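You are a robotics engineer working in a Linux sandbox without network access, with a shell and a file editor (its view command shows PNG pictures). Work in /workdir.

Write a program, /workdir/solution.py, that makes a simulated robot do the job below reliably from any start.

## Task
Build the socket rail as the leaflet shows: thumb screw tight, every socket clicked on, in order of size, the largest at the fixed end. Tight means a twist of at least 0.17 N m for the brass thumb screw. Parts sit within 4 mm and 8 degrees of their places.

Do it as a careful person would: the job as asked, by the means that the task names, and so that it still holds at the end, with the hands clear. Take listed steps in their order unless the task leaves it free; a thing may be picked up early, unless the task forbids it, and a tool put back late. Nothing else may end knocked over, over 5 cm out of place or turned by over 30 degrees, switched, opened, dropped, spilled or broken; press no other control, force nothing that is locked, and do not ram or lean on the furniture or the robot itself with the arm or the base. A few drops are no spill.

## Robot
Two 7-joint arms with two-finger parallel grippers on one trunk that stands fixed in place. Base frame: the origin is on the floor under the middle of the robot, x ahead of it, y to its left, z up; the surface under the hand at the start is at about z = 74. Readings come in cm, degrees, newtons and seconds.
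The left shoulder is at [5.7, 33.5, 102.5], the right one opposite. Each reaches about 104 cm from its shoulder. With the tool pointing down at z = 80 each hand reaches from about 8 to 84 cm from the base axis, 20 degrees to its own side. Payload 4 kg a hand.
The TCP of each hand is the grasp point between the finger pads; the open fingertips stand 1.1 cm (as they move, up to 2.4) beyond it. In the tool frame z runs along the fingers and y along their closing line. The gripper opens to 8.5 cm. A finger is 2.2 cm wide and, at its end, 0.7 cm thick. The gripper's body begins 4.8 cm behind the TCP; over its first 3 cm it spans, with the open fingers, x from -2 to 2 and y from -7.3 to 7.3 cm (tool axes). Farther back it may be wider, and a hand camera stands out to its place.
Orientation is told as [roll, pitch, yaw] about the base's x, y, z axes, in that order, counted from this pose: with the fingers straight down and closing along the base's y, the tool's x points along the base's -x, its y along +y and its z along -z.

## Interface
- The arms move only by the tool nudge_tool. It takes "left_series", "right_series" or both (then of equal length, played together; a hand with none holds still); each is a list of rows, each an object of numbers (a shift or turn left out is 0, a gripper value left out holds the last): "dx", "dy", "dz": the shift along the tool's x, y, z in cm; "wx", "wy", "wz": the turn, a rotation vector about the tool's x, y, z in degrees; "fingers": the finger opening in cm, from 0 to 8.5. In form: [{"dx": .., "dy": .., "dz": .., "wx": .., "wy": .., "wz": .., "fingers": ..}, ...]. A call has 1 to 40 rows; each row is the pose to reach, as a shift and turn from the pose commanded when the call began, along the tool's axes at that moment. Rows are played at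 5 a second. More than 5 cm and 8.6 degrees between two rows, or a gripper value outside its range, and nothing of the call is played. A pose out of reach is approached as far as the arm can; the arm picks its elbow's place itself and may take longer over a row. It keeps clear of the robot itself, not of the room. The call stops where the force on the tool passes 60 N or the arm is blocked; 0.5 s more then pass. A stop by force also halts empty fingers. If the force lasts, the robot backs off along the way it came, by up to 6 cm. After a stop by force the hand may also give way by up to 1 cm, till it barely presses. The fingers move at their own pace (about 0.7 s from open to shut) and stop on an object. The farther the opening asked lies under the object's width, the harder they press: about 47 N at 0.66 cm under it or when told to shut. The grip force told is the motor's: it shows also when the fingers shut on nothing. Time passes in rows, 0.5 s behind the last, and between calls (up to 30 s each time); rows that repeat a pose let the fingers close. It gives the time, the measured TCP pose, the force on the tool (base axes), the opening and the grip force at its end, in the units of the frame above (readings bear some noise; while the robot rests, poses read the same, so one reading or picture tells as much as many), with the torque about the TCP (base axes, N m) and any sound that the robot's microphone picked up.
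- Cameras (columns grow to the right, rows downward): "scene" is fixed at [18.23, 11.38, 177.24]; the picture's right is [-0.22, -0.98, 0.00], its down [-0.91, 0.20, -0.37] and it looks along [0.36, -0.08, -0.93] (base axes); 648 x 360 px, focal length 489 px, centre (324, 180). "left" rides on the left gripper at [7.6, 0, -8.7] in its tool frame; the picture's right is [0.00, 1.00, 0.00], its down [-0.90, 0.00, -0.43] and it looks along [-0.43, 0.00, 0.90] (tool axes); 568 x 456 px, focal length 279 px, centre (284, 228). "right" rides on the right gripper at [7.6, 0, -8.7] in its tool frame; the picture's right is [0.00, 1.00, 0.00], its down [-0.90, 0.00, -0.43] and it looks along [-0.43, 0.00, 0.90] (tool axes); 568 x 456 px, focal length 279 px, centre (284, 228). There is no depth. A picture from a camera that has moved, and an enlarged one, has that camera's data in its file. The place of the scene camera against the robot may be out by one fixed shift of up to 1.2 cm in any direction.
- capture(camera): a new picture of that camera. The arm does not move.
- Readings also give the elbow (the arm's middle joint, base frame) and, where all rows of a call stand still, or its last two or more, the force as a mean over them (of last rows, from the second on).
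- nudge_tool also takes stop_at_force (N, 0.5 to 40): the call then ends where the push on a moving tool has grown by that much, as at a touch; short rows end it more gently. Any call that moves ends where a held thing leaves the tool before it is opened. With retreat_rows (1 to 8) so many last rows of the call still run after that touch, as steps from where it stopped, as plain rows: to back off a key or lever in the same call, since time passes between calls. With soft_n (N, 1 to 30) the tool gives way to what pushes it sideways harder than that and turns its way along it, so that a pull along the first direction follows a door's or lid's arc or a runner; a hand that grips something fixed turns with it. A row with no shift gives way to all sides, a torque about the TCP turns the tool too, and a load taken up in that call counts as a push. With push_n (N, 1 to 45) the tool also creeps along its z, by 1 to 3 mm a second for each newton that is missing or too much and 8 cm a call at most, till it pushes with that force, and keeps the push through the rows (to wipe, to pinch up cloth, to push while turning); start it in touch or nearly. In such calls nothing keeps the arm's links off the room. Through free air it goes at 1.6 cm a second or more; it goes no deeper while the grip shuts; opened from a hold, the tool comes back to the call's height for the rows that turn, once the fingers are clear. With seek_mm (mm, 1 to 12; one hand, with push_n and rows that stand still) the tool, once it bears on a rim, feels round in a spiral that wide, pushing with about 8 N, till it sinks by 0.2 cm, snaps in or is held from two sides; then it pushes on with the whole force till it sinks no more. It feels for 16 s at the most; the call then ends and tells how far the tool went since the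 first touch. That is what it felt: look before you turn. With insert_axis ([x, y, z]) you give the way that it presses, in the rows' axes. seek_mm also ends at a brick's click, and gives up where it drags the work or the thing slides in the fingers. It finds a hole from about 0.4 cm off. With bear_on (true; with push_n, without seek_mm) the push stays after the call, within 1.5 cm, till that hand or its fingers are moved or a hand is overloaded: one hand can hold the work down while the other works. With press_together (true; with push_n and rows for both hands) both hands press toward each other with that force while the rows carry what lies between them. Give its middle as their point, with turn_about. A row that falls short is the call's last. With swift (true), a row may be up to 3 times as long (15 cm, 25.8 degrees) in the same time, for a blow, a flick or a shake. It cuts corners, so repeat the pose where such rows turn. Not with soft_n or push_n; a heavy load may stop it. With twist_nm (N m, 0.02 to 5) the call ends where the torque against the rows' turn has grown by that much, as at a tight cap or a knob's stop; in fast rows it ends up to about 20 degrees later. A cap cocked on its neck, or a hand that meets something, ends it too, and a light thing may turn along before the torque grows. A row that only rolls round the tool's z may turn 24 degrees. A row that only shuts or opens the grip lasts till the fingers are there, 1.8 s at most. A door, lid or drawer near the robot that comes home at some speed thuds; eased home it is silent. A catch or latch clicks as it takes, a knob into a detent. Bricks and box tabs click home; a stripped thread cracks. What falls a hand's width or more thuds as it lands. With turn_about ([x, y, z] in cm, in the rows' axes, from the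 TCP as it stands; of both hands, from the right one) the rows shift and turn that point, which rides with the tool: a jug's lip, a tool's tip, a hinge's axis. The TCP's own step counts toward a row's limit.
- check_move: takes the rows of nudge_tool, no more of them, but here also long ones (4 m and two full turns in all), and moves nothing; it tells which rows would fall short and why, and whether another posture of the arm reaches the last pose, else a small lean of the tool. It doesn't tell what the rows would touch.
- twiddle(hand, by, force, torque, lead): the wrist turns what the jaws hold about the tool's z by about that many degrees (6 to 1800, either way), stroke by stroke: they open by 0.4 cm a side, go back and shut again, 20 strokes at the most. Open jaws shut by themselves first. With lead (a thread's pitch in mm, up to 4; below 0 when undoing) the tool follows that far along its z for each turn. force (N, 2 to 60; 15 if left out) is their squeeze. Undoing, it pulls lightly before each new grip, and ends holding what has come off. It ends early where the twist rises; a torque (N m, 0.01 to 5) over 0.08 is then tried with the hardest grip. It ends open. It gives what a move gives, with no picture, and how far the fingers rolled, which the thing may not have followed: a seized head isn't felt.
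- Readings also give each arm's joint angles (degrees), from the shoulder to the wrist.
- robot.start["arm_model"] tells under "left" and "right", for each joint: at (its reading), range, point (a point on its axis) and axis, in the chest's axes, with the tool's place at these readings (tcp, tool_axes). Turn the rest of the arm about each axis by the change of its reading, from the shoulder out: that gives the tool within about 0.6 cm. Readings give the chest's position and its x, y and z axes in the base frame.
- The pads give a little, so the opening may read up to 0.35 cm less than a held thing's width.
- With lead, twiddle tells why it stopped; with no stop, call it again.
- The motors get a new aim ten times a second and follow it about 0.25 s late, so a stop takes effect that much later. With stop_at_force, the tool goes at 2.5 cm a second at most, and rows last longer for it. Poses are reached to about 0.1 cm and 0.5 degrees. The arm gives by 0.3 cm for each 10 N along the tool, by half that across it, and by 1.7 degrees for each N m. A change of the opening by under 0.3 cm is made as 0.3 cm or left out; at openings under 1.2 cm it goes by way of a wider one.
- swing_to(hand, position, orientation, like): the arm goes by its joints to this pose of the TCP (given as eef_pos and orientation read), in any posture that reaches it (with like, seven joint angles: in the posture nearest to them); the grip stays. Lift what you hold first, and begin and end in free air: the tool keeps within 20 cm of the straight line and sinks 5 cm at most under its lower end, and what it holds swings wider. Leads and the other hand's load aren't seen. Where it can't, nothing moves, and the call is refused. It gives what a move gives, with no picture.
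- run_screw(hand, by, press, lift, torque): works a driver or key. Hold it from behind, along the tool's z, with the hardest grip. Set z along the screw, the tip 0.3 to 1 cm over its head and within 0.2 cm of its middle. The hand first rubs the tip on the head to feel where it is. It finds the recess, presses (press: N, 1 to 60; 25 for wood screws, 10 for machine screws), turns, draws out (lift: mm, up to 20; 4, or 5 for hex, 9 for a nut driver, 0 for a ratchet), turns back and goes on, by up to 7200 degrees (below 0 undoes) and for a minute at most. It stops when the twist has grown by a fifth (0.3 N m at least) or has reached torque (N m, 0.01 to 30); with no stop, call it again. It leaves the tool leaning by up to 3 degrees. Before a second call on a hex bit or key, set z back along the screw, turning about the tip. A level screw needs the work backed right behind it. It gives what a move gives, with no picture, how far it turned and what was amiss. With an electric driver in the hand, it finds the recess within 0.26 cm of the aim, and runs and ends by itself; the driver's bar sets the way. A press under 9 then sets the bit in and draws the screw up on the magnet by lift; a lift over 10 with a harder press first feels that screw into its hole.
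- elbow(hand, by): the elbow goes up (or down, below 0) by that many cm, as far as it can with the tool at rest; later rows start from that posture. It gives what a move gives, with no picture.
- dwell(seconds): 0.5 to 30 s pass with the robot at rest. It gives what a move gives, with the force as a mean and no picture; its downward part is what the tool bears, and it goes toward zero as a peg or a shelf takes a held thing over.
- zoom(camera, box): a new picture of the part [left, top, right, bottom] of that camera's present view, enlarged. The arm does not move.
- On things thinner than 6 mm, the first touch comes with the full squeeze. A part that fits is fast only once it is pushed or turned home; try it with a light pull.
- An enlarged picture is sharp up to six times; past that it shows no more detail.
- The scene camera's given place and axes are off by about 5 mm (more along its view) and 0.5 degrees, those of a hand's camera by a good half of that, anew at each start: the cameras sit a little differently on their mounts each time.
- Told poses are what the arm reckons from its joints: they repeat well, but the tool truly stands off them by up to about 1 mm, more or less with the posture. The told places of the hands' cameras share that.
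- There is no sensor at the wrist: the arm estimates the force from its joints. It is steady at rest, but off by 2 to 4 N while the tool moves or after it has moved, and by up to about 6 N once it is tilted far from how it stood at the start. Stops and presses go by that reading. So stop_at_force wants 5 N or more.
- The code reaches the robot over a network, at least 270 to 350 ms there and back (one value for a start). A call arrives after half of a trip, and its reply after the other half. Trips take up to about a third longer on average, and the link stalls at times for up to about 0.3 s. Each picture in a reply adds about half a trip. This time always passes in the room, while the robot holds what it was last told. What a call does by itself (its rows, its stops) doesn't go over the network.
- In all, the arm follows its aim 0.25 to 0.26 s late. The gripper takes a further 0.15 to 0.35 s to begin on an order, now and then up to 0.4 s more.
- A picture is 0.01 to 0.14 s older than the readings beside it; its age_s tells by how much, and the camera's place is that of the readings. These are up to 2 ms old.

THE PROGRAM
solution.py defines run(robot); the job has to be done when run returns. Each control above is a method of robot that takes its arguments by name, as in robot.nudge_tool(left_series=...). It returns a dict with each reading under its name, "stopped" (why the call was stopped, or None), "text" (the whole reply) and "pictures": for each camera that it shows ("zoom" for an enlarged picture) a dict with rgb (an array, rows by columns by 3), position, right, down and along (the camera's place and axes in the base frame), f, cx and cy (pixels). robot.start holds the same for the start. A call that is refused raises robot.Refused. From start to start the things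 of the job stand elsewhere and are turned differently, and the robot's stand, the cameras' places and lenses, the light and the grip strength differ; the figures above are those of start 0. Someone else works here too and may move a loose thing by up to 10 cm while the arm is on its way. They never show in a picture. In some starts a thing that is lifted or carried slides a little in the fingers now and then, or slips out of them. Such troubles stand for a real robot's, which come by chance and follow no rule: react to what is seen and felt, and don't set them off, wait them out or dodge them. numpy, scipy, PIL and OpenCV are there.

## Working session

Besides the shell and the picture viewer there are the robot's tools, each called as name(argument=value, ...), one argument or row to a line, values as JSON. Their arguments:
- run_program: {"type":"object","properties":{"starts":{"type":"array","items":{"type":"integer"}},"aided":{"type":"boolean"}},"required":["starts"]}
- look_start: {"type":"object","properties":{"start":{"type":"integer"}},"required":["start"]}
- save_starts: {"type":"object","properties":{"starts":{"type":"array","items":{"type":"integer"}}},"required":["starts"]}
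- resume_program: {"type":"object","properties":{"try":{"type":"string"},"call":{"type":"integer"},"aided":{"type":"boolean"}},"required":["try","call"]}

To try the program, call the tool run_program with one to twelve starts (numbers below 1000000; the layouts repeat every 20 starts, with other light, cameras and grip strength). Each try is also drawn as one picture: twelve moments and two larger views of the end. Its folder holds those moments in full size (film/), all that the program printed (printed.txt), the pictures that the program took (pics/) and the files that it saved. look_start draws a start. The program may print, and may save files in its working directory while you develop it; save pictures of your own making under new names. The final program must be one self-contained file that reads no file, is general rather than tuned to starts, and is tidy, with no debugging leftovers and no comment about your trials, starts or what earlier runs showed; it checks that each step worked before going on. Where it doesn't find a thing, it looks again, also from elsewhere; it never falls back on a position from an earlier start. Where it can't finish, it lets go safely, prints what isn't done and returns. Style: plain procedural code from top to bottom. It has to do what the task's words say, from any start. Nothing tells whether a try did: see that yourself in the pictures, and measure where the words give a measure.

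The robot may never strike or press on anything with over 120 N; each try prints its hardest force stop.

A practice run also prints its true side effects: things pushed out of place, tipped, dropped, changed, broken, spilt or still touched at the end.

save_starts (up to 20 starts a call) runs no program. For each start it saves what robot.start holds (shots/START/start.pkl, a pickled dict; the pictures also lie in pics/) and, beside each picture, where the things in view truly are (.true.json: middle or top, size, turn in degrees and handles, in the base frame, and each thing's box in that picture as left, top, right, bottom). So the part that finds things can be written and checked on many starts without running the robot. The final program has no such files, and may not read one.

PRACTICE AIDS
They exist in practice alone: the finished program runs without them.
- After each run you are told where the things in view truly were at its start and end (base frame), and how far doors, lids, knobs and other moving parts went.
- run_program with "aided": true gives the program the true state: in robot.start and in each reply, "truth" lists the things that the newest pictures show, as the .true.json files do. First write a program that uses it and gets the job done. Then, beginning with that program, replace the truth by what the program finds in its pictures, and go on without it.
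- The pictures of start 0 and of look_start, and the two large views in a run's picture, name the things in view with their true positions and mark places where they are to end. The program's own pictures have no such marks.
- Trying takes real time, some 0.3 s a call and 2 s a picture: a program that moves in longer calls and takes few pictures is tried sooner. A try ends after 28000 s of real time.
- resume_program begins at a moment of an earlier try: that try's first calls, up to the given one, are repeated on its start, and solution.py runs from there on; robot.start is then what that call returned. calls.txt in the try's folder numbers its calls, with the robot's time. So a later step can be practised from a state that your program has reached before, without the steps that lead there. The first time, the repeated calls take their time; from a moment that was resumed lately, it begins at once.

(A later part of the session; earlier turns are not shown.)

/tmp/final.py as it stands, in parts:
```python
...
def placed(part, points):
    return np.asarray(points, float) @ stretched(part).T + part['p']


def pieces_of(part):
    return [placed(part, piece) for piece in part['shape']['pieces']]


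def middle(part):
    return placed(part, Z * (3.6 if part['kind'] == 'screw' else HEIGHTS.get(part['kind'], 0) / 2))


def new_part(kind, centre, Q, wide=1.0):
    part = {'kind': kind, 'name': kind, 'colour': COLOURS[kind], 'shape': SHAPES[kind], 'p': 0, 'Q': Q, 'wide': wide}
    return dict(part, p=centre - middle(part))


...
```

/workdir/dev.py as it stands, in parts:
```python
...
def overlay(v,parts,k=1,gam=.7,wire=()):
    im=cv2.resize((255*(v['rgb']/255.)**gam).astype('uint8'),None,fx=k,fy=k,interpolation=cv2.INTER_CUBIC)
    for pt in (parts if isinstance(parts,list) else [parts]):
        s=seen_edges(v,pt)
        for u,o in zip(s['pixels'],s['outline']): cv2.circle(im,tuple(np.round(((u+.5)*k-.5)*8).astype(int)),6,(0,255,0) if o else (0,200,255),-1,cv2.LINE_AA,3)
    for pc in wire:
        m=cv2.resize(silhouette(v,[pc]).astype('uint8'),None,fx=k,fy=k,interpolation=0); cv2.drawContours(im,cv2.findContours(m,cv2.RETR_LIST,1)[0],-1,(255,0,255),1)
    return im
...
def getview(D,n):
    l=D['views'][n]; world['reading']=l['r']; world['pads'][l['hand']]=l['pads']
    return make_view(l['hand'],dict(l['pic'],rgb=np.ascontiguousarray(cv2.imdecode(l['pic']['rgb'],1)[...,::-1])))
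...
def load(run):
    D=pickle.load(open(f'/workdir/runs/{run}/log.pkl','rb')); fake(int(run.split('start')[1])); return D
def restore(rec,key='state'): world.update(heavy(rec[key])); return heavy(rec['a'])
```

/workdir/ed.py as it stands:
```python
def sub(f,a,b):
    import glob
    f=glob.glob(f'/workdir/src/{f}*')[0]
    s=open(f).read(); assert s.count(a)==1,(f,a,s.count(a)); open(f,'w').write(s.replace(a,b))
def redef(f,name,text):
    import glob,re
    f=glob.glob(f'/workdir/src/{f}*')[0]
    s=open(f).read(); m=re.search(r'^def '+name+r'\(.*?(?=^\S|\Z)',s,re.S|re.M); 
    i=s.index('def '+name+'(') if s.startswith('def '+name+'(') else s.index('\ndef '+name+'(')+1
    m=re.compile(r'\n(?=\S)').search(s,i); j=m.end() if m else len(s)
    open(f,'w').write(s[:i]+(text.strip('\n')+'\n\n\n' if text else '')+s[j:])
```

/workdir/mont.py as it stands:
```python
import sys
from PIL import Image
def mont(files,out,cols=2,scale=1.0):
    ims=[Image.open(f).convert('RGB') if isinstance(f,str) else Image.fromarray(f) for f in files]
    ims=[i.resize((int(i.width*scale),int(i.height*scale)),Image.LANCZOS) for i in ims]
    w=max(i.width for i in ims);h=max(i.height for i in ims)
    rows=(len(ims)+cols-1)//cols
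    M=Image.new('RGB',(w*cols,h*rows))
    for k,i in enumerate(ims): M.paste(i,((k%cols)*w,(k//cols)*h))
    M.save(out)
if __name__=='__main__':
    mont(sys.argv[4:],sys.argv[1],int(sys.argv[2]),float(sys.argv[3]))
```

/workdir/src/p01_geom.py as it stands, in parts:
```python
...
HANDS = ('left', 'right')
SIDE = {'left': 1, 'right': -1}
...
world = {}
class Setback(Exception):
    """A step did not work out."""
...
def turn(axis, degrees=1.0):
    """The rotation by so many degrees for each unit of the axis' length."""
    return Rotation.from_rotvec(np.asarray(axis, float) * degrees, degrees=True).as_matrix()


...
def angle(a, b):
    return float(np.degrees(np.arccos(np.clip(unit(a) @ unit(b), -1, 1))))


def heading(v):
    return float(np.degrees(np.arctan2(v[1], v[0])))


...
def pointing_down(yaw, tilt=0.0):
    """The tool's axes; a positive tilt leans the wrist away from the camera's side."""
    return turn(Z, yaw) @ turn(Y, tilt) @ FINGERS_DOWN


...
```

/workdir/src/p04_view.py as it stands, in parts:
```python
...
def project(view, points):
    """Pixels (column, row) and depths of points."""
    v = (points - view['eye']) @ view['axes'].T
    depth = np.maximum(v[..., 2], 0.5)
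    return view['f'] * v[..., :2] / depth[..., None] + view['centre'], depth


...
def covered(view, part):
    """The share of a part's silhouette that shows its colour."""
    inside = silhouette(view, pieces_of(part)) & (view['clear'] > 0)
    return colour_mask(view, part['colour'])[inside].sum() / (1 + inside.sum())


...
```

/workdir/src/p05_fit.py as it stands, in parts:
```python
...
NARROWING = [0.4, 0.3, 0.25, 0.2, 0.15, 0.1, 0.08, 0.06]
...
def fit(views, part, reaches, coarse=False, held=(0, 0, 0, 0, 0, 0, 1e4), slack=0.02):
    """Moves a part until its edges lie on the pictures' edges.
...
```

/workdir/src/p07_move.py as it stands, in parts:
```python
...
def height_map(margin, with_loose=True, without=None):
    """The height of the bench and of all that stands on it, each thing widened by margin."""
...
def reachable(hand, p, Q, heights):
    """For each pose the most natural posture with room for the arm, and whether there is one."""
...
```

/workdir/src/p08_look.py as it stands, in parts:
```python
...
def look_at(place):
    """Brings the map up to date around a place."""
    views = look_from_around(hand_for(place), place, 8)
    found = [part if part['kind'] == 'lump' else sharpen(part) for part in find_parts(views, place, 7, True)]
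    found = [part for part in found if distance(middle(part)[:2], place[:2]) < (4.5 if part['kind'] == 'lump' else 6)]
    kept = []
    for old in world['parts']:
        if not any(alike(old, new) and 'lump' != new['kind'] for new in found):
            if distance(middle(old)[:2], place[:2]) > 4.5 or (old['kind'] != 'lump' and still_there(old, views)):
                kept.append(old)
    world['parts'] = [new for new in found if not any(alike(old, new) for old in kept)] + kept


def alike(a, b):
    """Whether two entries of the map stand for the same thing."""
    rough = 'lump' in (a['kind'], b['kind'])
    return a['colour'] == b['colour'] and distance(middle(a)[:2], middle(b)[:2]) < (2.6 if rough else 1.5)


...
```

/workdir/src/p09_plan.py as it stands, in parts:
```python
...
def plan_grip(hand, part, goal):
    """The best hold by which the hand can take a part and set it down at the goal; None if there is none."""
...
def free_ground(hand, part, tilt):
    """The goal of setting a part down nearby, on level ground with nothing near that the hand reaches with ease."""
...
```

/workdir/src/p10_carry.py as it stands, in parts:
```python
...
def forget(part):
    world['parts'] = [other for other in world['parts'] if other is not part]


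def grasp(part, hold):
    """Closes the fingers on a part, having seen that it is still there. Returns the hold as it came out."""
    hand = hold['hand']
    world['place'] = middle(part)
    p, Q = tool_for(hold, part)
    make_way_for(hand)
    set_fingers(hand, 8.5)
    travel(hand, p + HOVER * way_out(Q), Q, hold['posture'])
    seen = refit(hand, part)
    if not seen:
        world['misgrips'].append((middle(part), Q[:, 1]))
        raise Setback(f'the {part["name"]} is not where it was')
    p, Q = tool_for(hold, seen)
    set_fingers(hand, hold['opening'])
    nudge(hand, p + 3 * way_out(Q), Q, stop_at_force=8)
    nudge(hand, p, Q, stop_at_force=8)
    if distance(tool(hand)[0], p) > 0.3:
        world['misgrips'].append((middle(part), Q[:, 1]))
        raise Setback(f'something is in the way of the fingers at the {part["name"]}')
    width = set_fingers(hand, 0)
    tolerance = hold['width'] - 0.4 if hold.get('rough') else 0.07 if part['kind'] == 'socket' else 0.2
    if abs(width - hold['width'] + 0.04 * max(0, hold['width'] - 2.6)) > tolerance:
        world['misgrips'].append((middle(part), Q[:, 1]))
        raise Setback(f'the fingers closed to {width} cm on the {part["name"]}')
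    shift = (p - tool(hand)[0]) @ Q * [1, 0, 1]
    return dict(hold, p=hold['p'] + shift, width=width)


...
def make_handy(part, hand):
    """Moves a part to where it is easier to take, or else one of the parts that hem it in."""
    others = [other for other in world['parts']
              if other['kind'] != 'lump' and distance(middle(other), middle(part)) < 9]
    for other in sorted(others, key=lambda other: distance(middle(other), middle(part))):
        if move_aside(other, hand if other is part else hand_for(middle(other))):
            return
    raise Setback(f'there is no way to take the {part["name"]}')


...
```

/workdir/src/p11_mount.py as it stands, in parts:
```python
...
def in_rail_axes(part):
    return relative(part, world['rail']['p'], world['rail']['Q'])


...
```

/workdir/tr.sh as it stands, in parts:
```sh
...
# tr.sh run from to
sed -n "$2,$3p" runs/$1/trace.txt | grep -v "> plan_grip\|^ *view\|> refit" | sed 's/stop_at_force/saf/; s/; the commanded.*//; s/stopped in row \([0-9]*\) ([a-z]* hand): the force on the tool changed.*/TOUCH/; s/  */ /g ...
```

```bash
cd /workdir && python - <<'E'
from ed import *
sub('p08', """    world['parts'] = [new for new in found if not any(alike(old, new) for old in kept)] + kept
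""", """    added = []
    for new in sorted(found, key=lambda part: -part.get('match', 0)):
        if not any(alike(old, new) for old in kept + (added + world['mounted'] if new['kind'] != 'lump' else [])):
            added.append(new)
    world['parts'] = added + kept
""")
sub('p10', """    raise Setback(f'there is no way to take the {part["name"]}')""", """    world['place'] = middle(part)
    raise Setback(f'there is no way to take the {part["name"]}')""")
E
cat t38.py | head -40
cat > t48.py <<'E'
exec(open('dev.py').read())
D=load('021_start469'); N=D['notes']
r=[r for r in N if r['f']=='mount_socket' and r['a'][0]=='socket 13'][0]; restore(r)
P=[p for p in world['parts'] if p['name']=='socket 13']; forget(P[1]); part=P[0]
for h in HANDS: world['parked'][h]=reachable(h,np.array([[27.,SIDE[h]*36,102]]),pointing_down(SIDE[h]*135)[None],height_map(2))[0][0]
def can(part):
    for tilt in (0,90,None):
        for h in HANDS:
            if plan_grip(h,part,free_ground('right',part,tilt)): return str(tilt)[0]
    return '-'
print('as it was',can(part),heading(part['Q'][:,2])); forget(part)
rail=world['rail']
for side in (-1,1):
  for gap in (0.0,0.6,1.5):
    out=[]
    for x in (26,17):
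      for yaw in range(0,360,30):
        part=new_part('socket',placed(rail,[x,0,1.175]),turn(Z,yaw)@turn(Y,90),2.35/2.8); part['name']='socket 13'
        ys=np.vstack(pieces_of(in_rail_axes(part)))[:,1]
        part['p']=part['p']+side*rail['Q'][:,1]*(ys.max()+1.75+gap)
        world['parts'].insert(0,part); out.append(can(part)); forget(part)
      part=new_part('socket',placed(rail,[x,side*(1.175+1.75+gap),1.9]),np.eye(3),2.35/2.8); part['name']='socket 13'
      world['parts'].insert(0,part); out.append('up:'+can(part)+'|'); forget(part)
    print(side,gap,' '.join(out),flush=True)
E
time python t48.py
```

```text
# dry test: from every resting orientation, does fetch find a chain of regrips?
exec(open('dev.py').read())
rng=np.random.default_rng(int(sys.argv[2]) if len(sys.argv)>2 else 0)
D=load('016_start47')
def rests(kind):
    if kind=='socket': return [-Z,Z,X]
    if kind=='screw': return [Z,X,unit([2.6+.6,0,-.93])]
    pts=np.vstack(SHAPES[kind]['pieces']); h=ConvexHull(pts); A={}
    for e,s in zip(h.equations,h.simplices):
        k=tuple(np.r_[abs(e[0]),abs(e[1]),e[2]].round(3)); A[k]=A.get(k,0)+np.linalg.norm(np.cross(pts[s[1]]-pts[s[0]],pts[s[2]]-pts[s[0]]))/2
    return [unit(k) for k,a in A.items() if a>.7 and k[0]*k[1]<1e-3]
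def rest_on(part,normal,xy,yaw):
    Q=turn(Z,yaw)@Rotation.align_vectors([-Z],[normal])[0].as_matrix()
    p=dict(new_part(part['kind'],np.r_[xy,0],Q,part['wide']),name=part['name']); pts=np.vstack(pieces_of(p))
    ground=np.max(pts[:,2]-clearance(height_map(0),pts)); p['p']=p['p']+Z*(ground-pts[:,2].min()); return p
def settle_part(p):
    if p['kind'] in('socket','screw'): return p
    best=None
    for n in rests(p['kind'])+[-Z]:
        for sx in(1,-1):
            for sy in(1,-1):
                w=p['Q']@(n*[sx,sy,1])
                if best is None or w[2]<best[2]: best=w
    R=turn(unit(np.cross(best,-Z)),angle(best,-Z)); low=np.vstack(pieces_of(p))[:,2].min()
    q=dict(new_part(p['kind'],middle(p),R@p['Q']),name=p['name']); q['p']=q['p']+Z*(low-np.vstack(pieces_of(q))[:,2].min()); return q
CH=[]
def take(part,hold): world['held']=hold; forget(part); world['reading']=dict(world['reading'],**{hold['hand']+'_joint angles':hold['posture']})
def set_down(goal):
    hold=world['held']; f=placement(hold['hand'],hold,goal,maps_without(None),hold['posture']); p=carried(hold,*f[:2]); t=tilt_of(p)
    p=settle_part(dict(new_part(p['kind'],middle(p),p['Q'],p['wide']),name=p['name'])); world['parts'].insert(0,p); world['held']=None
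    CH.append(f"{p['name'][:4]}:{hold['hand'][0]} w{hold['width']:.1f} goal{goal['tilt']} t{t:.0f}>{tilt_of(p):.0f}")
for kind in sys.argv[1].split(','):
    f={'clip':'mount_runner','stop':'mount_runner','screw':'mount_screw','socket':'mount_socket'}[kind]
    recs=[r for r in D['notes'] if r['f']==f and r['a'][0].startswith(kind)]
    for normal in rests(kind):
        for trial in range(4):
            rec=recs[rng.integers(len(recs))] if kind!='clip' else recs[-1]
            name=restore(rec)[0]; world['refused']=[]
            for h in HANDS: world['parked'][h]=postures(h,np.array([[27.,SIDE[h]*36,102]]),pointing_down(SIDE[h]*135)[None])[0][0]
            part=loose(name)[0]; forget(part); rail=world['rail']; along=rail['Q'][:,0]; H=height_map(0)
as it was 0 67.14226537707857
-1 0.0 0 0 N 9 N N 9 N N 9 N 9 up:0| 9 0 N 9 N N 9 N N 9 N 0 up:0|
-1 0.6 0 0 0 9 N 9 9 9 9 9 N 9 up:0| 9 0 0 9 9 9 9 9 9 9 0 0 up:0|
-1 1.5 0 0 0 9 9 9 9 9 9 9 0 0 up:0| 9 0 0 9 9 9 9 9 9 9 0 0 up:0|
1 0.0 9 N N 9 N 0 0 0 N 9 N N up:0| 9 N N 9 N 0 0 0 N 9 N N up:0|
1 0.6 9 9 9 9 0 0 0 0 0 9 9 9 up:0| 9 9 9 9 0 0 0 0 0 9 9 9 up:0|
1 1.5 9 9 9 9 0 0 0 0 0 9 9 9 up:0| 9 9 9 9 0 0 0 0 0 9 9 9 up:0|
real	1m4.692s
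user	1m4.763s
sys	0m0.151s
```

```bash
cd /workdir && for s in 427 469 536 578; do echo "== $s"; grep -v "^ *view" runs/021_start$s/trace.txt | grep -B9 -A9 -m1 '!! the screw is not where' | grep -v "nudge\|plan_grip" | cut -c1-170; done
```

```text
== 427
  > refit #474 right <stop [ 59.18 -15.82  77.05] t0 m0.82/0.00 right w2.20 o3.5 c2.1>
   = <stop [ 59.23 -15.97  77.05] t0 m0.65/0.00 right w2.20 o3.5 c2.1> [ 0.05 -0.16  0.  ]
> mount_screw #475 screw
  = <screw [0.14 0.   1.63] t135 m0.73/0.00 right w2.44 o3.7 c1.6> 0.1s
 > grasp #475 <screw [ 53.11 -38.83  76.58] t90 m0.73/0.00> <screw [0.14 0.   1.63] t135 m0.73/0.00 right w2.44 o3.7 c1.6>
  > refit #477 right <screw [ 53.11 -38.83  76.58] t90 m0.73/0.00>
   = None None
  !! the screw is not where it was
 !! the screw is not where it was
> make_safe #478
> look_at #479 [ 53.11 -38.83  76.58]
 = <screw [ 53.35 -38.9   76.54] t89 m0.72/0.00>
> take_stock #485
> mount_screw #485 screw
  = <screw [-0.3   0.    1.66] t150 m0.72/0.00 right w2.44 o3.7 c1.6> 0.1s
== 469
> mount_screw #425 screw
  = None 0.1s
 > make_handy #425 <screw [ 47.55 -38.86  76.53] t90 m0.70/0.00> right
   = <screw [ 0.2  -0.    1.49] t90 m0.70/0.00 right w2.44 o3.7 c-0.6> 0.2s
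  > grasp #425 <screw [ 47.55 -38.86  76.53] t90 m0.70/0.00> <screw [ 0.2  -0.    1.49] t90 m0.70/0.00 right w2.44 o3.7 c-0.6>
   > refit #426 right <screw [ 47.55 -38.86  76.53] t90 m0.70/0.00>
    = None None
   !! the screw is not where it was
  !! the screw is not where it was
 !! the screw is not where it was
> make_safe #427
> look_at #427 [ 47.55 -38.86  76.53]
 = <screw [ 47.55 -38.64  76.57] t90 m0.68/0.00>
> take_stock #433
> mount_screw #433 screw
  = None 0.1s
== 536
  > refit #438 right <stop [ 54.19 -15.85  77.09] t0 m0.84/0.00 right w2.39 o3.7 c-0.3>
   = <stop [ 54.08 -15.85  77.09] t0 m0.74/0.00 right w2.39 o3.7 c-0.3> [-0.11  0.    0.  ]
> mount_screw #439 screw
  = <screw [ 0.14 -0.    2.03] t135 m0.71/0.00 right w2.44 o3.7 c1.9> 0.1s
 > grasp #439 <screw [ 50.53 -38.67  76.6 ] t90 m0.71/0.00> <screw [ 0.14 -0.    2.03] t135 m0.71/0.00 right w2.44 o3.7 c1.9>
  > refit #441 right <screw [ 50.53 -38.67  76.6 ] t90 m0.71/0.00>
   = None None
  !! the screw is not where it was
 !! the screw is not where it was
> make_safe #442
> look_at #442 [ 50.53 -38.67  76.6 ]
 = <screw [ 50.34 -38.68  76.56] t90 m0.67/0.00>
> take_stock #448
> mount_screw #448 screw
  = <screw [ 0.14 -0.    2.03] t135 m0.67/0.00 right w2.44 o3.7 c1.8> 0.1s
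 > grasp #448 <screw [ 50.34 -38.68  76.56] t90 m0.67/0.00> <screw [ 0.14 -0.    2.03] t135 m0.67/0.00 right w2.44 o3.7 c1.8>
== 578
  > refit #491 right <stop [59.21 -5.81 77.01] t0 m0.87/0.00 right w2.40 o3.7 c-0.2>
   = <stop [59.26 -5.91 77.01] t0 m0.56/0.00 right w2.40 o3.7 c-0.2> [ 0.04 -0.1   0.  ]
> mount_screw #492 screw
  = <screw [-0.16  0.    2.03] t135 m0.68/0.00 right w2.44 o3.7 c2.3> 0.1s
 > grasp #492 <screw [ 54.15 -27.93  76.55] t90 m0.68/0.00> <screw [-0.16  0.    2.03] t135 m0.68/0.00 right w2.44 o3.7 c2.3>
  > refit #494 right <screw [ 54.15 -27.93  76.55] t90 m0.68/0.00>
   = None None
  !! the screw is not where it was
 !! the screw is not where it was
> make_safe #495
> look_at #495 [ 54.15 -27.93  76.55]
 = <screw [ 54.1  -27.72  76.49] t90 m0.62/0.00>
> take_stock #501
> mount_screw #501 screw
  = <screw [-0.16  0.    2.03] t135 m0.62/0.00 right w2.44 o3.7 c2.3> 0.1s
 > grasp #501 <screw [ 54.1  -27.72  76.49] t90 m0.62/0.00> <screw [-0.16  0.    2.03] t135 m0.62/0.00 right w2.44 o3.7 c2.3>
```

```bash
cd /workdir && for s in 427 493 624 578 663; do echo "== $s"; grep -v "^ *view" runs/021_start$s/trace.txt | grep -B8 -A14 -m1 '!! the fingers closed' | grep  "grasp\|=\|look_at\|survey" | grep -v "nudge" | cut -c1-150; done
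```

```text
== 427
  = <clip [ 0.   -0.    2.53] t180 m0.73/0.00 right w1.24 o2.5 c-0.3> 0.1s
 > grasp #142 <clip [65.51  3.02 76.44] t0 m0.73/0.00> <clip [ 0.   -0.    2.53] t180 m0.73/0.00 right w1.24 o2.5 c-0.3>
   = <clip [65.6   2.95 76.44] t0 m0.65/0.00> [ 0.09 -0.07  0.  ]
> look_at #150 [65.51  3.02 76.44]
 = <clip [64.81 -2.71 76.41] t0 m0.71/0.00>
  = <clip [-0.   -0.    2.53] t180 m0.71/0.00 right w1.24 o2.5 c-0.3> 0.1s
  = <clip [-0.    0.    2.53] t180 m0.74/0.00 right w1.24 o2.5 c-0.3> 0.1s
  = <clip [-0.76  0.    2.51] t165 m0.71/0.00 right w1.24 o2.5 c0.6> 0.1s
== 493
  = <clip [ 0.   -0.    2.53] t180 m0.69/0.00 right w1.24 o2.5 c-0.1> 0.1s
 > grasp #224 <clip [ 62.28 -14.75  76.5 ] t0 m0.72/0.00> <clip [0.   0.   2.53] t180 m0.72/0.00 right w1.24 o2.5 c-0.3>
   = <clip [ 62.23 -14.78  76.51] t0 m0.64/0.00> [-0.06 -0.03  0.  ]
> look_at #232 [ 62.28 -14.75  76.5 ]
 =
 > survey #258 [{} {} {}]
 > look_at #258 [ 62.29 -22.54  77.23]
  = <clip [ 62.45 -22.81  76.56] t0 m0.68/0.00>
  = <clip [-0.   -0.    2.53] t180 m0.68/0.00 right w1.24 o2.5 c-0.3> 0.1s
== 624
  = <clip [-0.   -0.    2.53] t180 m0.68/0.00 right w1.24 o2.5 c-0.2> 0.1s
 > grasp #149 <clip [ 65.42 -28.54  76.51] t0 m0.68/0.00> <clip [-0.   -0.    2.53] t180 m0.68/0.00 right w1.24 o2.5 c-0.2>
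   = <clip [ 65.45 -28.53  76.51] t0 m0.69/0.00> [ 0.03  0.01 -0.  ]
> look_at #157 [ 65.42 -28.54  76.51]
 = <clip [ 67.23 -23.72  76.51] t0 m0.67/0.00>
  = <clip [0.   0.   2.53] t180 m0.67/0.00 right w1.24 o2.5 c-0.2> 0.1s
  = <clip [ 0.   -0.    2.53] t180 m0.68/0.00 right w1.24 o2.5 c-0.2> 0.1s
== 578
  = <socket 24 [0.  0.  2.8] t180 m0.78/0.00 left w3.50 o4.8 c-0.3> 0.1s
 > grasp #532 <socket 24 [67.25 31.8  77.21] t0 m0.78/0.00> <socket 24 [0.  0.  2.8] t180 m0.78/0.00 left w3.50 o4.8 c-0.3>
   = <socket 24 [67.27 31.79 77.21] t0 m0.72/0.00> [ 0.03 -0.   -0.  ]
> look_at #542 [67.25 31.8  77.21]
 = <socket 19 [68.51 26.62 76.69] t90 m0.71/0.00>
 > survey #566 [{} {} {}]
 > look_at #566 [58.05 34.39 77.66]
  = <socket 24 [58.13 34.56 77.17] t0 m0.78/0.00>
  = <socket 24 [0.  0.  2.8] t180 m0.78/0.00 left w3.50 o4.8 c-0.3> 0.1s
== 663
  = <socket 15 [0.   0.   2.89] t180 m0.87/0.00 right w2.48 o3.8 c-0.3> 0.1s
 > grasp #864 <socket 15 [61.5 -6.5 77.1] t0 m0.87/0.00 left w2.48 o3.8 c-0.9> <socket 15 [0.   0.   2.89] t180 m0.87/0.00 right w2.48 o3.8 c-0.3>
   = <socket 15 [61.46 -6.3  77.1 ] t0 m0.57/0.00 left w2.48 o3.8 c-0.9> [-0.04  0.2   0.  ]
> look_at #873 [61.5 -6.5 77.1]
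 =
 > survey #900 [{} {} {}]
 > look_at #900 [ 60.94 -14.54  77.74]
  = <socket 15 [ 60.88 -14.66  77.19] t0 m0.87/0.00>
```

```bash
cd /workdir && cat mont.py && cat > t49.py <<'E'
exec(open('dev.py').read())
ims=[]
for s in (427,469,536,578):
    D=load(f'021_start{s}'); N=D['notes']
    R=[r for r in N if r['f']=='refit' and r['a'][1]['kind']=='screw']
    for r in R[:2]:
        hand,part=restore(r)[:2]; v=getview(D,r['v0'])
        held=(0.01,0.01,0.3,1e3,1e3,0.01,1e4)
        seen=fit([v],dict(part,colour=None),NARROWING,held=held,slack=.001)
        print(s,r['r'] is not None,round(seen['match'],2),middle(seen)-middle(part),round(angle(seen['Q'][:,2],part['Q'][:,2]),1), 'covered %.2f'%covered(v,part))
        c=project(v,middle(part)-part['Q'][:,2])[0].astype(int); im=overlay(v,[seen],1)
        im=np.pad(im,((200,200),(200,200),(0,0)))[c[1]+40:c[1]+360,c[0]+40:c[0]+360]; ims.append(im)
from PIL import Image
Image.fromarray(np.vstack([np.hstack(ims[0::2]),np.hstack(ims[1::2])])).save('m1.png')
E
python t49.py
```

```text
import sys
from PIL import Image
def mont(files,out,cols=2,scale=1.0):
    ims=[Image.open(f).convert('RGB') if isinstance(f,str) else Image.fromarray(f) for f in files]
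    ims=[i.resize((int(i.width*scale),int(i.height*scale)),Image.LANCZOS) for i in ims]
    w=max(i.width for i in ims);h=max(i.height for i in ims)
    rows=(len(ims)+cols-1)//cols
    M=Image.new('RGB',(w*cols,h*rows))
    for k,i in enumerate(ims): M.paste(i,((k%cols)*w,(k//cols)*h))
    M.save(out)
if __name__=='__main__':
    mont(sys.argv[4:],sys.argv[1],int(sys.argv[2]),float(sys.argv[3]))
427 False 0.32 [ 0.25 -0.01  0.  ] 3.0 covered 0.58
427 True 0.71 [ 0.07  0.06 -0.  ] 0.1 covered 0.59
469 False 0.44 [-0.01  0.23  0.  ] 2.9 covered 0.62
469 True 0.58 [-0.    0.01 -0.  ] 0.5 covered 0.67
536 False 0.42 [-0.22  0.01 -0.  ] 1.6 covered 0.57
536 True 0.65 [-0.03 -0.01  0.  ] 0.0 covered 0.62
578 False 0.29 [-0.01 -0.09 -0.  ] 0.1 covered 0.59
578 True 0.67 [-0.02  0.07  0.  ] 0.1 covered 0.63
```

View /workdir/m1.png

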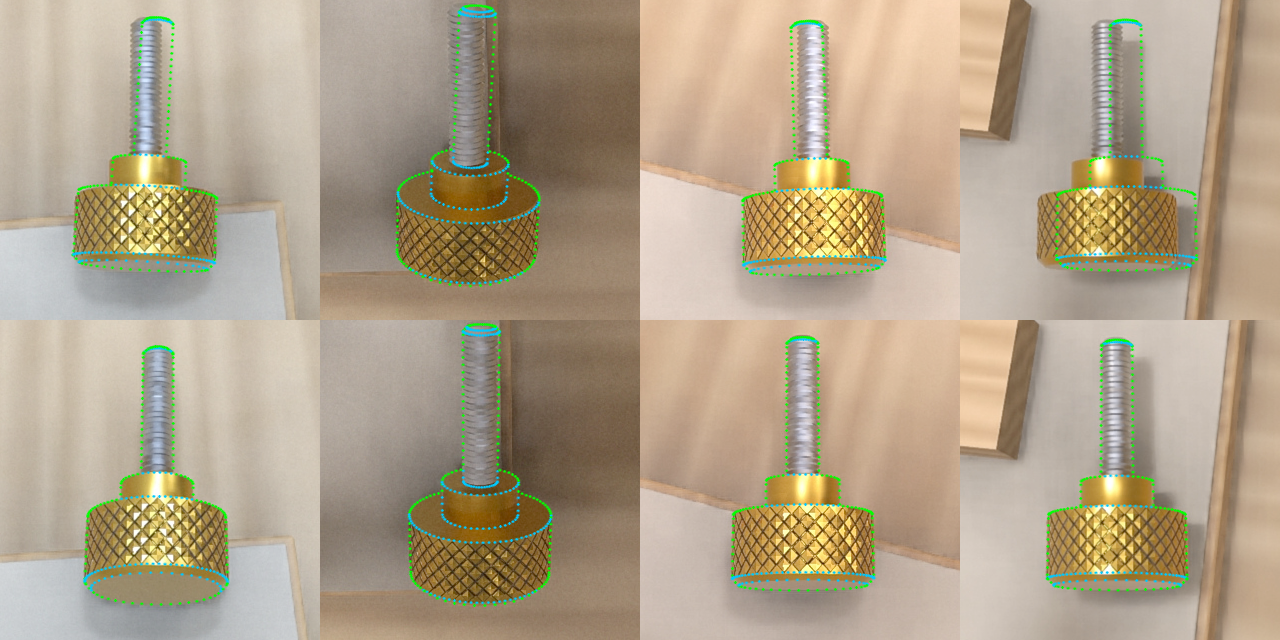

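```bash
cd /workdir && f() { grep -v "^ *view" runs/021_start$1/trace.txt | grep -B$3 -A$4 -m1 "$2" | sed 's/; the commanded pose.*//; s/stopped in row/stop/; s/the force on the tool changed by as much as was asked/touch/' | cut -c1-175; echo; }; f 600 '!! the socket 19 does not sit' 9 22; f 600 '!! the socket 13 does not show' 16 12
```

```text
  #717 nudge l {'stop_at_force': 8} [62.32 20.17 82.83] [  0.1  -0.2 165. ] F [-0.6 -1.3  1.1] Mz 0.24 w 4.2
  #718 nudge l {'stop_at_force': 8} [62.28 20.14 79.82] [ -0.4   0.3 165. ] F [-0.2 -1.3  2. ] Mz 0.17 w 4.2
  #719 nudge l  [62.3  20.11 79.91] [ -0.3   0.3 165. ] F [-0.1 -2.   1.8] Mz 0.13 w 2.88
 #720 nudge l  [62.27 20.09 83.32] [ -0.4   0.3 165. ] F [-0.9 -0.8  0.1] Mz -0.14 w 2.88
 > set_on_stud #720 left 3 89.98540945545139
  > refit #723 left <clip [54.21  7.83 77.14] t0 m0.70/0.00 right w1.23 o2.5 c-0.2> [<socket 24 [54.29 19.21 78.99] t0 m0.64/0.00 left w3.43 o4.8 c-0.3> <socket 22 [54.29 15.2
   = <clip [54.35  7.64 77.14] t0 m0.60/0.00 right w1.23 o2.5 c-0.2> [ 0.14 -0.19 -0.  ]
  #725 nudge l  [49.23  7.87 86.87] [-0.1  0.1 90.1] F [-1.1 -1.   0.6] Mz -0.05 w 2.88
  > refit_held #725 left
   !! the socket 19 does not sit in the fingers as it should
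  !! the socket 19 does not sit in the fingers as it should
 !! the socket 19 does not sit in the fingers as it should
> make_safe #726
 #728 SETBACK the socket 19 slipped out of the fingers {} [28.7 36.  -1.9 90.3  1.3 53.7 58.9] [ -7.4 -11.5   1.  121.5   0.   69.9  53.2]
 #728 dwell r  [ 26.99 -35.98 102.02] [   0.     0.2 -135.2] F [ 2.1  0.7 -1.4] Mz 0.08 w 8.51
 #728 SETBACK the socket 19 slipped out of the fingers {} [28.7 36.  -1.9 90.3  1.3 53.7 58.9] [ -7.4 -11.5   1.  121.5   0.   69.9  53.2]
 #728 nudge l {'stop_at_force': 20} [49.23  7.84 87.  ] [ 0.1  0.1 90.1] F [-1.5 -1.4  0.6] Mz -0.06 w 0.0
> look_at #728 [49.22  7.86 76.7 ]
 #729 nudge l  [49.23  7.84 87.  ] [ 0.1  0.1 90.1] F [-1.4 -1.4  0.6] Mz -0.05 w 8.47
 = <lump [49.3   7.98 77.04] t0 m0.00/0.00>
> take_stock #735
 > look_at #735 [49.3   7.98 77.04]
  = <socket 19 [49.28  7.96 76.99] t0 m0.85/0.00>
> mount_socket #741 socket 19
 > plan_grip #741 left <socket 19 [49.28  7.96 76.99] t0 m0.85/0.00> {tilt 0}
  = <socket 19 [0.   0.   2.86] t180 m0.85/0.00 left w2.90 o4.2 c-0.3> 0.1s
 > grasp #741 <socket 19 [49.28  7.96 76.99] t0 m0.85/0.00> <socket 19 [0.   0.   2.86] t180 m0.85/0.00 left w2.90 o4.2 c-0.3>
  > refit #742 left <socket 19 [49.28  7.96 76.99] t0 m0.85/0.00>
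   = <socket 19 [49.23  7.91 76.99] t0 m0.82/0.00> [-0.05 -0.05  0.  ]
  #744 nudge l  [49.27  7.95 86.39] [  0.2  -0.2 165. ] F [-1.1 -1.   1. ] Mz 0.04 w 4.2
  #745 nudge l {'stop_at_force': 8} [49.23  7.93 82.78] [ -0.2   0.  165. ] F [-1.  -1.   2.4] Mz 0.14 w 4.2
  #746 nudge l {'stop_at_force': 8} [49.28  7.89 79.87] [ -0.2   0.1 165. ] F [-1.1  0.   0. ] Mz 0.19 w 4.2

  #936 nudge l  [54.38 -3.89 82.57] [ -0.1   0.4 105.4] F [-1.  -1.7  1.9] Mz 0.11 w 2.93
  #937 nudge l {'stop_at_force': 20} [54.4  -3.89 86.09] [ -0.2   0.4 105.4] F [-1.  -1.4  0.4] Mz -0.07 w 2.93
 > press_rim #937 left <socket 13 [54.43 -4.   78.99] t0 m0.56/0.00 left w2.35 o3.7 c-0.3> 89.98540945545139
  #938 nudge l  [54.41 -3.89 86.06] [ -0.2   0.4 105.4] F [-1.  -1.4  0.3] Mz -0.07 w 1.23
  #939 nudge l {'stop_at_force': 10} [54.46 -3.98 84.98] [ 0.1 -0.3 89.8] F [-1.3 -1.  -0.1] Mz 0.02 w 1.23
  #940 nudge l {'stop_at_force': 8} [54.39 -4.05 84.07] [ 0.2  0.2 90. ] F [-0.4 -1.   0.9] Mz 0.04 w 1.23 stop 6 (left hand): touch
  #941 nudge l {'push_n': 10} [54.41 -3.99 83.81] [-0.1  0.3 90. ] F [-1.9 -0.1 10.5] Mz 0.09 w 1.23
  #942 nudge l {'push_n': 15} [54.41 -4.   83.75] [-0.1  0.4 90. ] F [-2.8  0.4 15.4] Mz 0.12 w 1.23
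  #943 nudge l {'push_n': 20} [54.38 -4.   83.68] [-0.3  0.5 90. ] F [-1.9  0.2 20.4] Mz 0.06 w 1.23
  #944 nudge l {'push_n': 25} [54.36 -4.02 83.59] [-0.5  0.6 90. ] F [-2.5  0.6 25.3] Mz 0.1 w 1.23
  #945 nudge l {'push_n': 30} [54.38 -4.03 83.24] [-0.4  0.6 90. ] F [-1.7 -0.5 29.2] Mz 0.14 w 1.23 heard: snap
  #946 nudge l  [54.13 -3.74 87.36] [ 0.2 -0.3 90.4] F [-1.4 -1.7  1.2] Mz -0.14 w 1.23
 > confirm #946 left <socket 13 [54.43 -4.   78.99] t0 m0.56/0.00 left w2.35 o3.7 c-0.3>
  #947 nudge l  [54.1  -3.71 87.29] [ 0.3 -0.4 90.2] F [-0.7 -1.7  0.9] Mz -0.07 w 8.51
  > refit #947 left <socket 13 [54.43 -4.   78.99] t0 m0.56/0.00 left w2.35 o3.7 c-0.3>
   = <socket 13 [54.23 -3.76 78.99] t0 m0.64/0.00 left w2.35 o3.7 c-0.3> [-0.2   0.24  0.  ]
  !! the socket 13 does not show at its place
 !! the socket 13 does not show at its place
> make_safe #948
> look_at #948 [54.18 -3.56 79.09]
 = <socket 13 [54.43 -4.   78.99] t0 m0.56/0.00 left w2.35 o3.7 c-0.3>
> take_stock #955
> mount_socket #955 socket 13
> mount_socket #955 socket 10
 > plan_grip #955 right <socket 10 [64.6  32.05 76.28] t90 m0.82/0.00> {tilt 0}
  = None 0.0s
 > make_handy #955 <socket 10 [64.6  32.05 76.28] t90 m0.82/0.00> right
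  > plan_grip #955 left <socket 10 [64.6  32.05 76.28] t90 m0.82/0.00> {tilt 0}
   = None 0.1s
```

```bash
cd /workdir && f() { grep -v "^ *view" runs/021_start$1/trace.txt | grep -B$3 -A$4 -m1 "$2" | sed 's/; the commanded pose.*//; s/stopped in row/stop/; s/the force on the tool changed by as much as was asked/touch/' | cut -c1-175; echo; }; f 515 '!! the socket 13 does not drop' 100 30 | grep -v "push_n" ; f 515 '!! the right arm fell' 5 12; f 427 '!! the right arm has no' 6 8
```

```text
   #904 nudge l {'stop_at_force': 8} [44.85  4.37 76.92] [  0.1 -29.9  59.4] F [-0.8  0.2 -1.3] Mz 0.04 w 3.67
   #905 nudge l  [44.81  4.36 76.89] [  0.1 -29.9  59.6] F [-1.5  0.1 -1. ] Mz 0.09 w 2.35
  #906 nudge l  [44.88  4.36 80.47] [  0.1 -29.8  59.6] F [-0.1 -0.4 -3.8] Mz 0.19 w 2.35
  > set_down #906 {tilt 0}
   #910 nudge l {'stop_at_force': 8} [45.5   3.87 78.4 ] [ -0.2  60.1 -90.4] F [ 0.5  3.5 -0.9] Mz 0.09 w 2.35
   #911 nudge l {'stop_at_force': 6} [45.46  3.85 77.28] [  0.8  59.7 -88.9] F [0.2 2.7 3.5] Mz 0.18 w 2.35
   #912 nudge l  [45.47  3.86 77.18] [  0.6  59.8 -89. ] F [1.1 1.9 0.3] Mz 0.16 w 3.67
   #913 nudge l {'stop_at_force': 20} [45.47  3.78 83.74] [  0.7  59.7 -89. ] F [ 0.4  0.9 -2.8] Mz -0.02 w 3.67
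 > plan_grip #913 right <socket 13 [45.5   5.5  75.95] t0 m0.88/0.00 left w2.35 o3.7 c1.3> {tilt 0}
  = <socket 13 [0.  0.  2.9] t180 m0.88/0.00 right w2.35 o3.7 c-0.3> 0.1s
 > grasp #913 <socket 13 [45.5   5.5  75.95] t0 m0.88/0.00 left w2.35 o3.7 c1.3> <socket 13 [0.  0.  2.9] t180 m0.88/0.00 right w2.35 o3.7 c-0.3>
  > refit #916 right <socket 13 [45.5   5.5  75.95] t0 m0.88/0.00 left w2.35 o3.7 c1.3>
   = <socket 13 [45.53  5.51 75.95] t0 m0.72/0.00 left w2.35 o3.7 c1.3> [0.03 0.01 0.  ]
  #918 nudge r  [45.53  5.52 85.37] [   0.     0.  -134.9] F [1.6 1.1 1.3] Mz 0.05 w 3.73
  #919 nudge r {'stop_at_force': 8} [45.46  5.48 81.8 ] [   0.     0.  -134.9] F [ 1.2  0.  -0.8] Mz 0.19 w 3.73
  #920 nudge r {'stop_at_force': 8} [45.57  5.47 78.8 ] [   0.     0.  -134.9] F [ 1.   0.1 -1. ] Mz 0.25 w 3.73
  #921 nudge r  [45.58  5.51 78.85] [   0.     0.  -135.4] F [ 0.8  0.3 -0.5] Mz 0.3 w 2.33
 #922 nudge r  [45.57  5.55 82.36] [   0.     0.  -135.4] F [ 1.1  1.  -1. ] Mz 0.09 w 2.33
 > set_on_stud #922 right 6 270.00504172542793
  > refit #925 right <clip [59.28 -8.56 77.2 ] t0 m0.69/0.00 right w1.25 o2.5 c0.7> [<socket 24 [59.1  13.97 79.05] t0 m0.57/0.00 left w3.48 o4.8 c-0.3> <socket 22 [59.11 10.2
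   = <clip [59.32 -8.84 77.2 ] t0 m0.50/0.00 right w1.25 o2.5 c0.7> [ 0.04 -0.28  0.  ]
  #927 nudge r  [54.23 -8.6  87.1 ] [  0.   -0.1 -90. ] F [ 0.8  1.3 -1.6] Mz 0.05 w 2.33
  > refit_held #927 right
   = held <socket 13 [ 0.08 -0.01  2.76] t180 m0.68/0.00 right w2.33 o3.7 c-0.3> [ 0.07 -0.01  4.66] axis [ 0. -0. -1.] was [-0.04  0.    4.8 ] [-0. -0. -1.]
  #929 nudge r  [59.31 -8.87 86.8 ] [  -0.3    0.4 -130.1] F [ 0.1  1.3 -0.9] Mz 0.19 w 2.33
  #930 nudge r {'stop_at_force': 10} [59.25 -8.93 83.4 ] [   0.1    0.  -130. ] F [0.7 0.4 0.4] Mz 0.19 w 2.33
  #931 nudge r {'stop_at_force': 15} [59.25 -8.93 83.63] [   0.1    0.1 -130. ] F [1.  0.3 0. ] Mz 0.21 w 2.33
  #932 nudge r {'stop_at_force': 15} [59.24 -8.86 83.44] [  -0.2    0.4 -130. ] F [1.3 0.6 0.6] Mz 0.06 w 2.33
  #933 nudge r {'stop_at_force': 6} [59.28 -8.86 83.18] [  -0.2    0.4 -130. ] F [1.6 0.7 0.8] Mz 0.22 w 2.33 stop 4 (right hand): touch
  #951 nudge r  [59.41 -8.84 86.69] [ -0.2   0.1 -34.1] F [ 0.9  0.8 -1.1] Mz 0.09 w 2.33
  > refit #953 right <clip [59.32 -8.84 77.2 ] t0 m0.50/0.00 right w1.25 o2.5 c0.7> [<socket 24 [59.1  13.97 79.05] t0 m0.57/0.00 left w3.48 o4.8 c-0.3> <socket 22 [59.11 10.2
   = <clip [59.33 -8.94 77.2 ] t0 m0.60/0.00 right w1.25 o2.5 c0.7> [ 0.01 -0.1   0.  ]
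  #955 nudge r  [54.29 -8.96 86.8 ] [  0.2  -0.1 -90. ] F [ 1.3  0.3 -0.2] Mz 0.03 w 2.33
  > refit_held #955 right
   = held <socket 13 [ 0.06 -0.01  2.7 ] t176 m0.82/0.00 right w2.33 o3.7 c-0.3> [-0.06 -0.01  4.6 ] axis [ 0.07  0.   -1.  ] was [ 0.07 -0.01  4.66] [ 0. -0. -1.]
  #957 nudge r  [59.18 -9.13 86.68] [   0.1    4.  -130.1] F [ 0.4  0.5 -0.1] Mz 0.06 w 2.33
  #958 nudge r {'stop_at_force': 10} [59.16 -9.09 83.44] [  -0.1    3.5 -130. ] F [ 0.3  0.9 -0.2] Mz 0.29 w 2.33
  #959 nudge r {'stop_at_force': 6} [59.23 -9.07 83.04] [  -0.1    3.4 -130. ] F [0.7 0.2 0.7] Mz 0.24 w 2.33 stop 4 (right hand): touch
  #977 nudge r  [59.53 -8.96 86.31] [ -0.6   3.5 -34.3] F [-0.1  1.1 -1.1] Mz 0.17 w 2.33
  > refit #979 right <clip [59.33 -8.94 77.2 ] t0 m0.60/0.00 right w1.25 o2.5 c0.7> [<socket 24 [59.1  13.97 79.05] t0 m0.57/0.00 left w3.48 o4.8 c-0.3> <socket 22 [59.11 10.2
   = <clip [59.37 -8.96 77.2 ] t0 m0.59/0.00 right w1.25 o2.5 c0.7> [ 0.04 -0.03  0.  ]
  #981 nudge r  [54.27 -8.96 86.74] [  0.2  -0.1 -89.6] F [ 1.4  0.2 -1.9] Mz 0.21 w 2.33
  > refit_held #981 right
   = held <socket 13 [-0.07 -0.01  2.77] t176 m0.76/0.00 right w2.33 o3.7 c-0.3> [-0.19 -0.01  4.67] axis [ 0.07  0.   -1.  ] was [-0.06 -0.01  4.6 ] [ 0.07  0.   -1.  ]
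  #983 nudge r  [59.32 -8.95 86.84] [   0.1    3.7 -130.1] F [ 1.1  0.2 -1.3] Mz 0.16 w 2.33
  #984 nudge r {'stop_at_force': 10} [59.38 -9.08 83.43] [   0.     3.7 -130.1] F [ 0.8 -0.3 -1. ] Mz 0.24 w 2.33
  #985 nudge r {'stop_at_force': 15} [59.28 -9.05 83.59] [   0.     3.7 -130.1] F [ 0.1  0.2 -1.3] Mz 0.11 w 2.33
  #986 nudge r {'stop_at_force': 6} [59.34 -9.02 82.98] [   0.     3.7 -130.1] F [1.4 0.1 0.7] Mz 0.12 w 2.33 stop 5 (right hand): touch
  #1004 nudge r  [59.58 -8.94 85.85] [ -1.3   3.9 -34.3] F [ 1.9 -0.1 -0.4] Mz 0.16 w 2.35
  !! the socket 13 does not drop over its stud
 !! the socket 13 does not drop over its stud
> make_safe #1004
 #1005 nudge r {'stop_at_force': 20} [59.55 -8.91 89.88] [ -1.3   3.9 -34.3] F [ 1.2 -0.5 -1. ] Mz 0.17 w 2.35
 > set_down #1005 {tilt 0}
  #1007 nudge r {'stop_at_force': 8} [ 66.54 -21.57  80.92] [  0.2   4.1 -60. ] F [1.1 0.5 0.3] Mz 0.33 w 2.33
  #1008 nudge r {'stop_at_force': 6} [ 66.56 -21.57  80.03] [ -0.1   3.7 -60. ] F [-0.5  0.6  3.7] Mz 0.21 w 2.33
  #1009 nudge r  [ 66.56 -21.57  80.02] [  0.    3.6 -60. ] F [0.5 1.1 0.6] Mz 0.18 w 3.65
  #1010 nudge r {'stop_at_force': 20} [ 66.59 -21.6   86.38] [  0.    3.6 -60. ] F [0.6 0.1 1.2] Mz 0.1 w 3.65
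> look_at #1010 [ 66.5  -21.5   77.15]
 #1011 nudge r  [ 66.55 -21.59  86.29] [  0.    3.6 -60. ] F [0.8 0.3 1.2] Mz 0.13 w 8.53
 = <socket 13 [ 66.52 -21.59  77.2 ] t0 m0.85/0.00>
> take_stock #1018
> mount_socket #1018 socket 13
 > plan_grip #1018 right <socket 13 [ 66.52 -21.59  77.2 ] t0 m0.85/0.00> {tilt 0}
  = <socket 13 [ 0.  -0.   2.9] t180 m0.85/0.00 right w2.35 o3.7 c-0.3> 0.1s
 > grasp #1018 <socket 13 [ 66.52 -21.59  77.2 ] t0 m0.85/0.00> <socket 13 [ 0.  -0.   2.9] t180 m0.85/0.00 right w2.35 o3.7 c-0.3>
  > refit #1019 right <socket 13 [ 66.52 -21.59  77.2 ] t0 m0.85/0.00>
   = <socket 13 [ 66.53 -21.57  77.21] t0 m0.87/0.00> [0.   0.01 0.  ]
  #1021 nudge r  [ 66.52 -21.56  86.58] [  -0.1    0.1 -165.1] F [ 0.4  2.3 -0.4] Mz 0.11 w 3.65
  #1022 nudge r {'stop_at_force': 8} [ 66.47 -21.63  83.1 ] [  -0.1    0.  -165.1] F [-0.3  1.3  2.3] Mz 0.35 w 3.65
  #1023 nudge r {'stop_at_force': 8} [ 66.59 -21.6   80.06] [   0.2   -0.2 -164.8] F [0.9 1.3 1.5] Mz 0.35 w 3.65
  #1024 nudge r  [ 66.59 -21.59  80.11] [   0.2   -0.1 -164.8] F [1.  1.5 1.7] Mz 0.29 w 2.33
 #1025 nudge r  [ 66.61 -21.57  83.65] [   0.2   -0.1 -164.8] F [0.1 0.6 0.2] Mz 0.06 w 2.33
 > set_on_stud #1025 right 6 270.00504172542793
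  > refit #1027 right <clip [59.37 -8.96 77.2 ] t0 m0.59/0.00 right w1.25 o2.5 c0.7> [<socket 24 [59.1  13.97 79.05] t0 m0.57/0.00 left w3.48 o4.8 c-0.3> <socket 22 [59.11 10.
   = <clip [59.42 -9.01 77.2 ] t0 m0.61/0.00 right w1.25 o2.5 c0.7> [ 0.05 -0.05  0.  ]
  #1029 nudge r  [54.37 -9.03 86.94] [  0.3  -0.1 -89.7] F [ 1.7  0.3 -1.3] Mz 0.36 w 2.33
  > refit_held #1029 right
   = held <socket 13 [ 0.02 -0.01  2.83] t180 m0.69/0.00 right w2.33 o3.7 c-0.3> [ 0.02 -0.01  4.73] axis [ 0. -0. -1.] was [-0.06 -0.    4.8 ] [-0. -0. -1.]
  #1031 nudge r  [59.41 -8.9  86.82] [  -0.3    0.2 -130.1] F [ 2.1 -0.3  0.1] Mz 0.17 w 2.33

  !! the socket 10 slipped out of the fingers
 !! the socket 10 slipped out of the fingers
> make_safe #1090
> look_at #1090 [45.61 14.04 76.7 ]
 #1091 swing r  [45.59 14.01 84.98] [  -0.3    0.3 -135. ] F [1.4 1.3 0.5] Mz 0.15 w 0.0 stopped (right hand): the held thing left the tool
 !! the right arm fell short: stopped (right hand): the held thing left the tool
> make_safe #1091
> look_at #1091 [45.61 14.04 76.7 ]
 #1093 nudge l  [ 27.03  35.98 102.01] [  0.    0.  135.1] F [-0.6 -1.4 -2.1] Mz 0.11 w 8.53
 =
> take_stock #1099
 #1109 nudge r  [ 26.99 -36.05 102.02] [   0.1    0.1 -135. ] F [1.7 1.2 0.6] Mz 0.24 w 8.47
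 > survey #1117 [{} {} {}]
 > look_at #1117 [42.07 19.63 76.47]
  = <socket 10 [42.05 19.71 75.94] t180 m0.83/0.00>
> mount_socket #1125 socket 10
 > plan_grip #1125 right <socket 10 [42.05 19.71 75.94] t180 m0.83/0.00> {tilt 0}
  = None 0.1s

   #422 nudge r  [ 45.77 -26.61  83.27] [ -0.3 -26.1   7.3] F [ 0.5  0.  -0.1] Mz -0.02 w 3.56
   #423 nudge r {'stop_at_force': 8} [ 45.87 -26.49  79.79] [ -0.3 -26.1   7.8] F [0.  0.  0.4] Mz 0.18 w 3.52
   #424 nudge r {'stop_at_force': 8} [ 45.78 -26.54  76.74] [  0.  -26.4   7.2] F [-1.3  1.1  0.7] Mz -0.02 w 3.52
   #425 nudge r  [ 45.77 -26.53  76.75] [  0.  -26.4   7.2] F [-1.5  1.1  0.6] Mz -0.01 w 2.2
  #426 nudge r  [ 45.74 -26.55  80.36] [  0.  -26.4   7.2] F [-1.   0.5 -0.8] Mz -0.17 w 2.2
  > set_down #426 {tilt 15}
   !! the right arm has no clear way
  !! the right arm has no clear way
 !! the right arm has no clear way
> make_safe #426
 #427 nudge r {'stop_at_force': 20} [ 45.77 -26.49  84.25] [  0.  -26.4   7.2] F [1.  0.1 0.1] Mz -0.13 w 2.2
 > set_down #427 {tilt 90}
  #429 nudge r {'stop_at_force': 8} [ 45.46 -27.85  78.1 ] [ -0.2 -15.1  90. ] F [1.3 1.9 0.4] Mz 0.33 w 2.2
  #430 nudge r {'stop_at_force': 6} [ 45.52 -27.84  77.1 ] [  0.  -15.5  90. ] F [1.1 0.7 4. ] Mz 0.28 w 2.2
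  #431 nudge r  [ 45.52 -27.88  77.  ] [  0.4 -15.1  89.9] F [1.4 0.8 1.3] Mz 0.23 w 3.48
```

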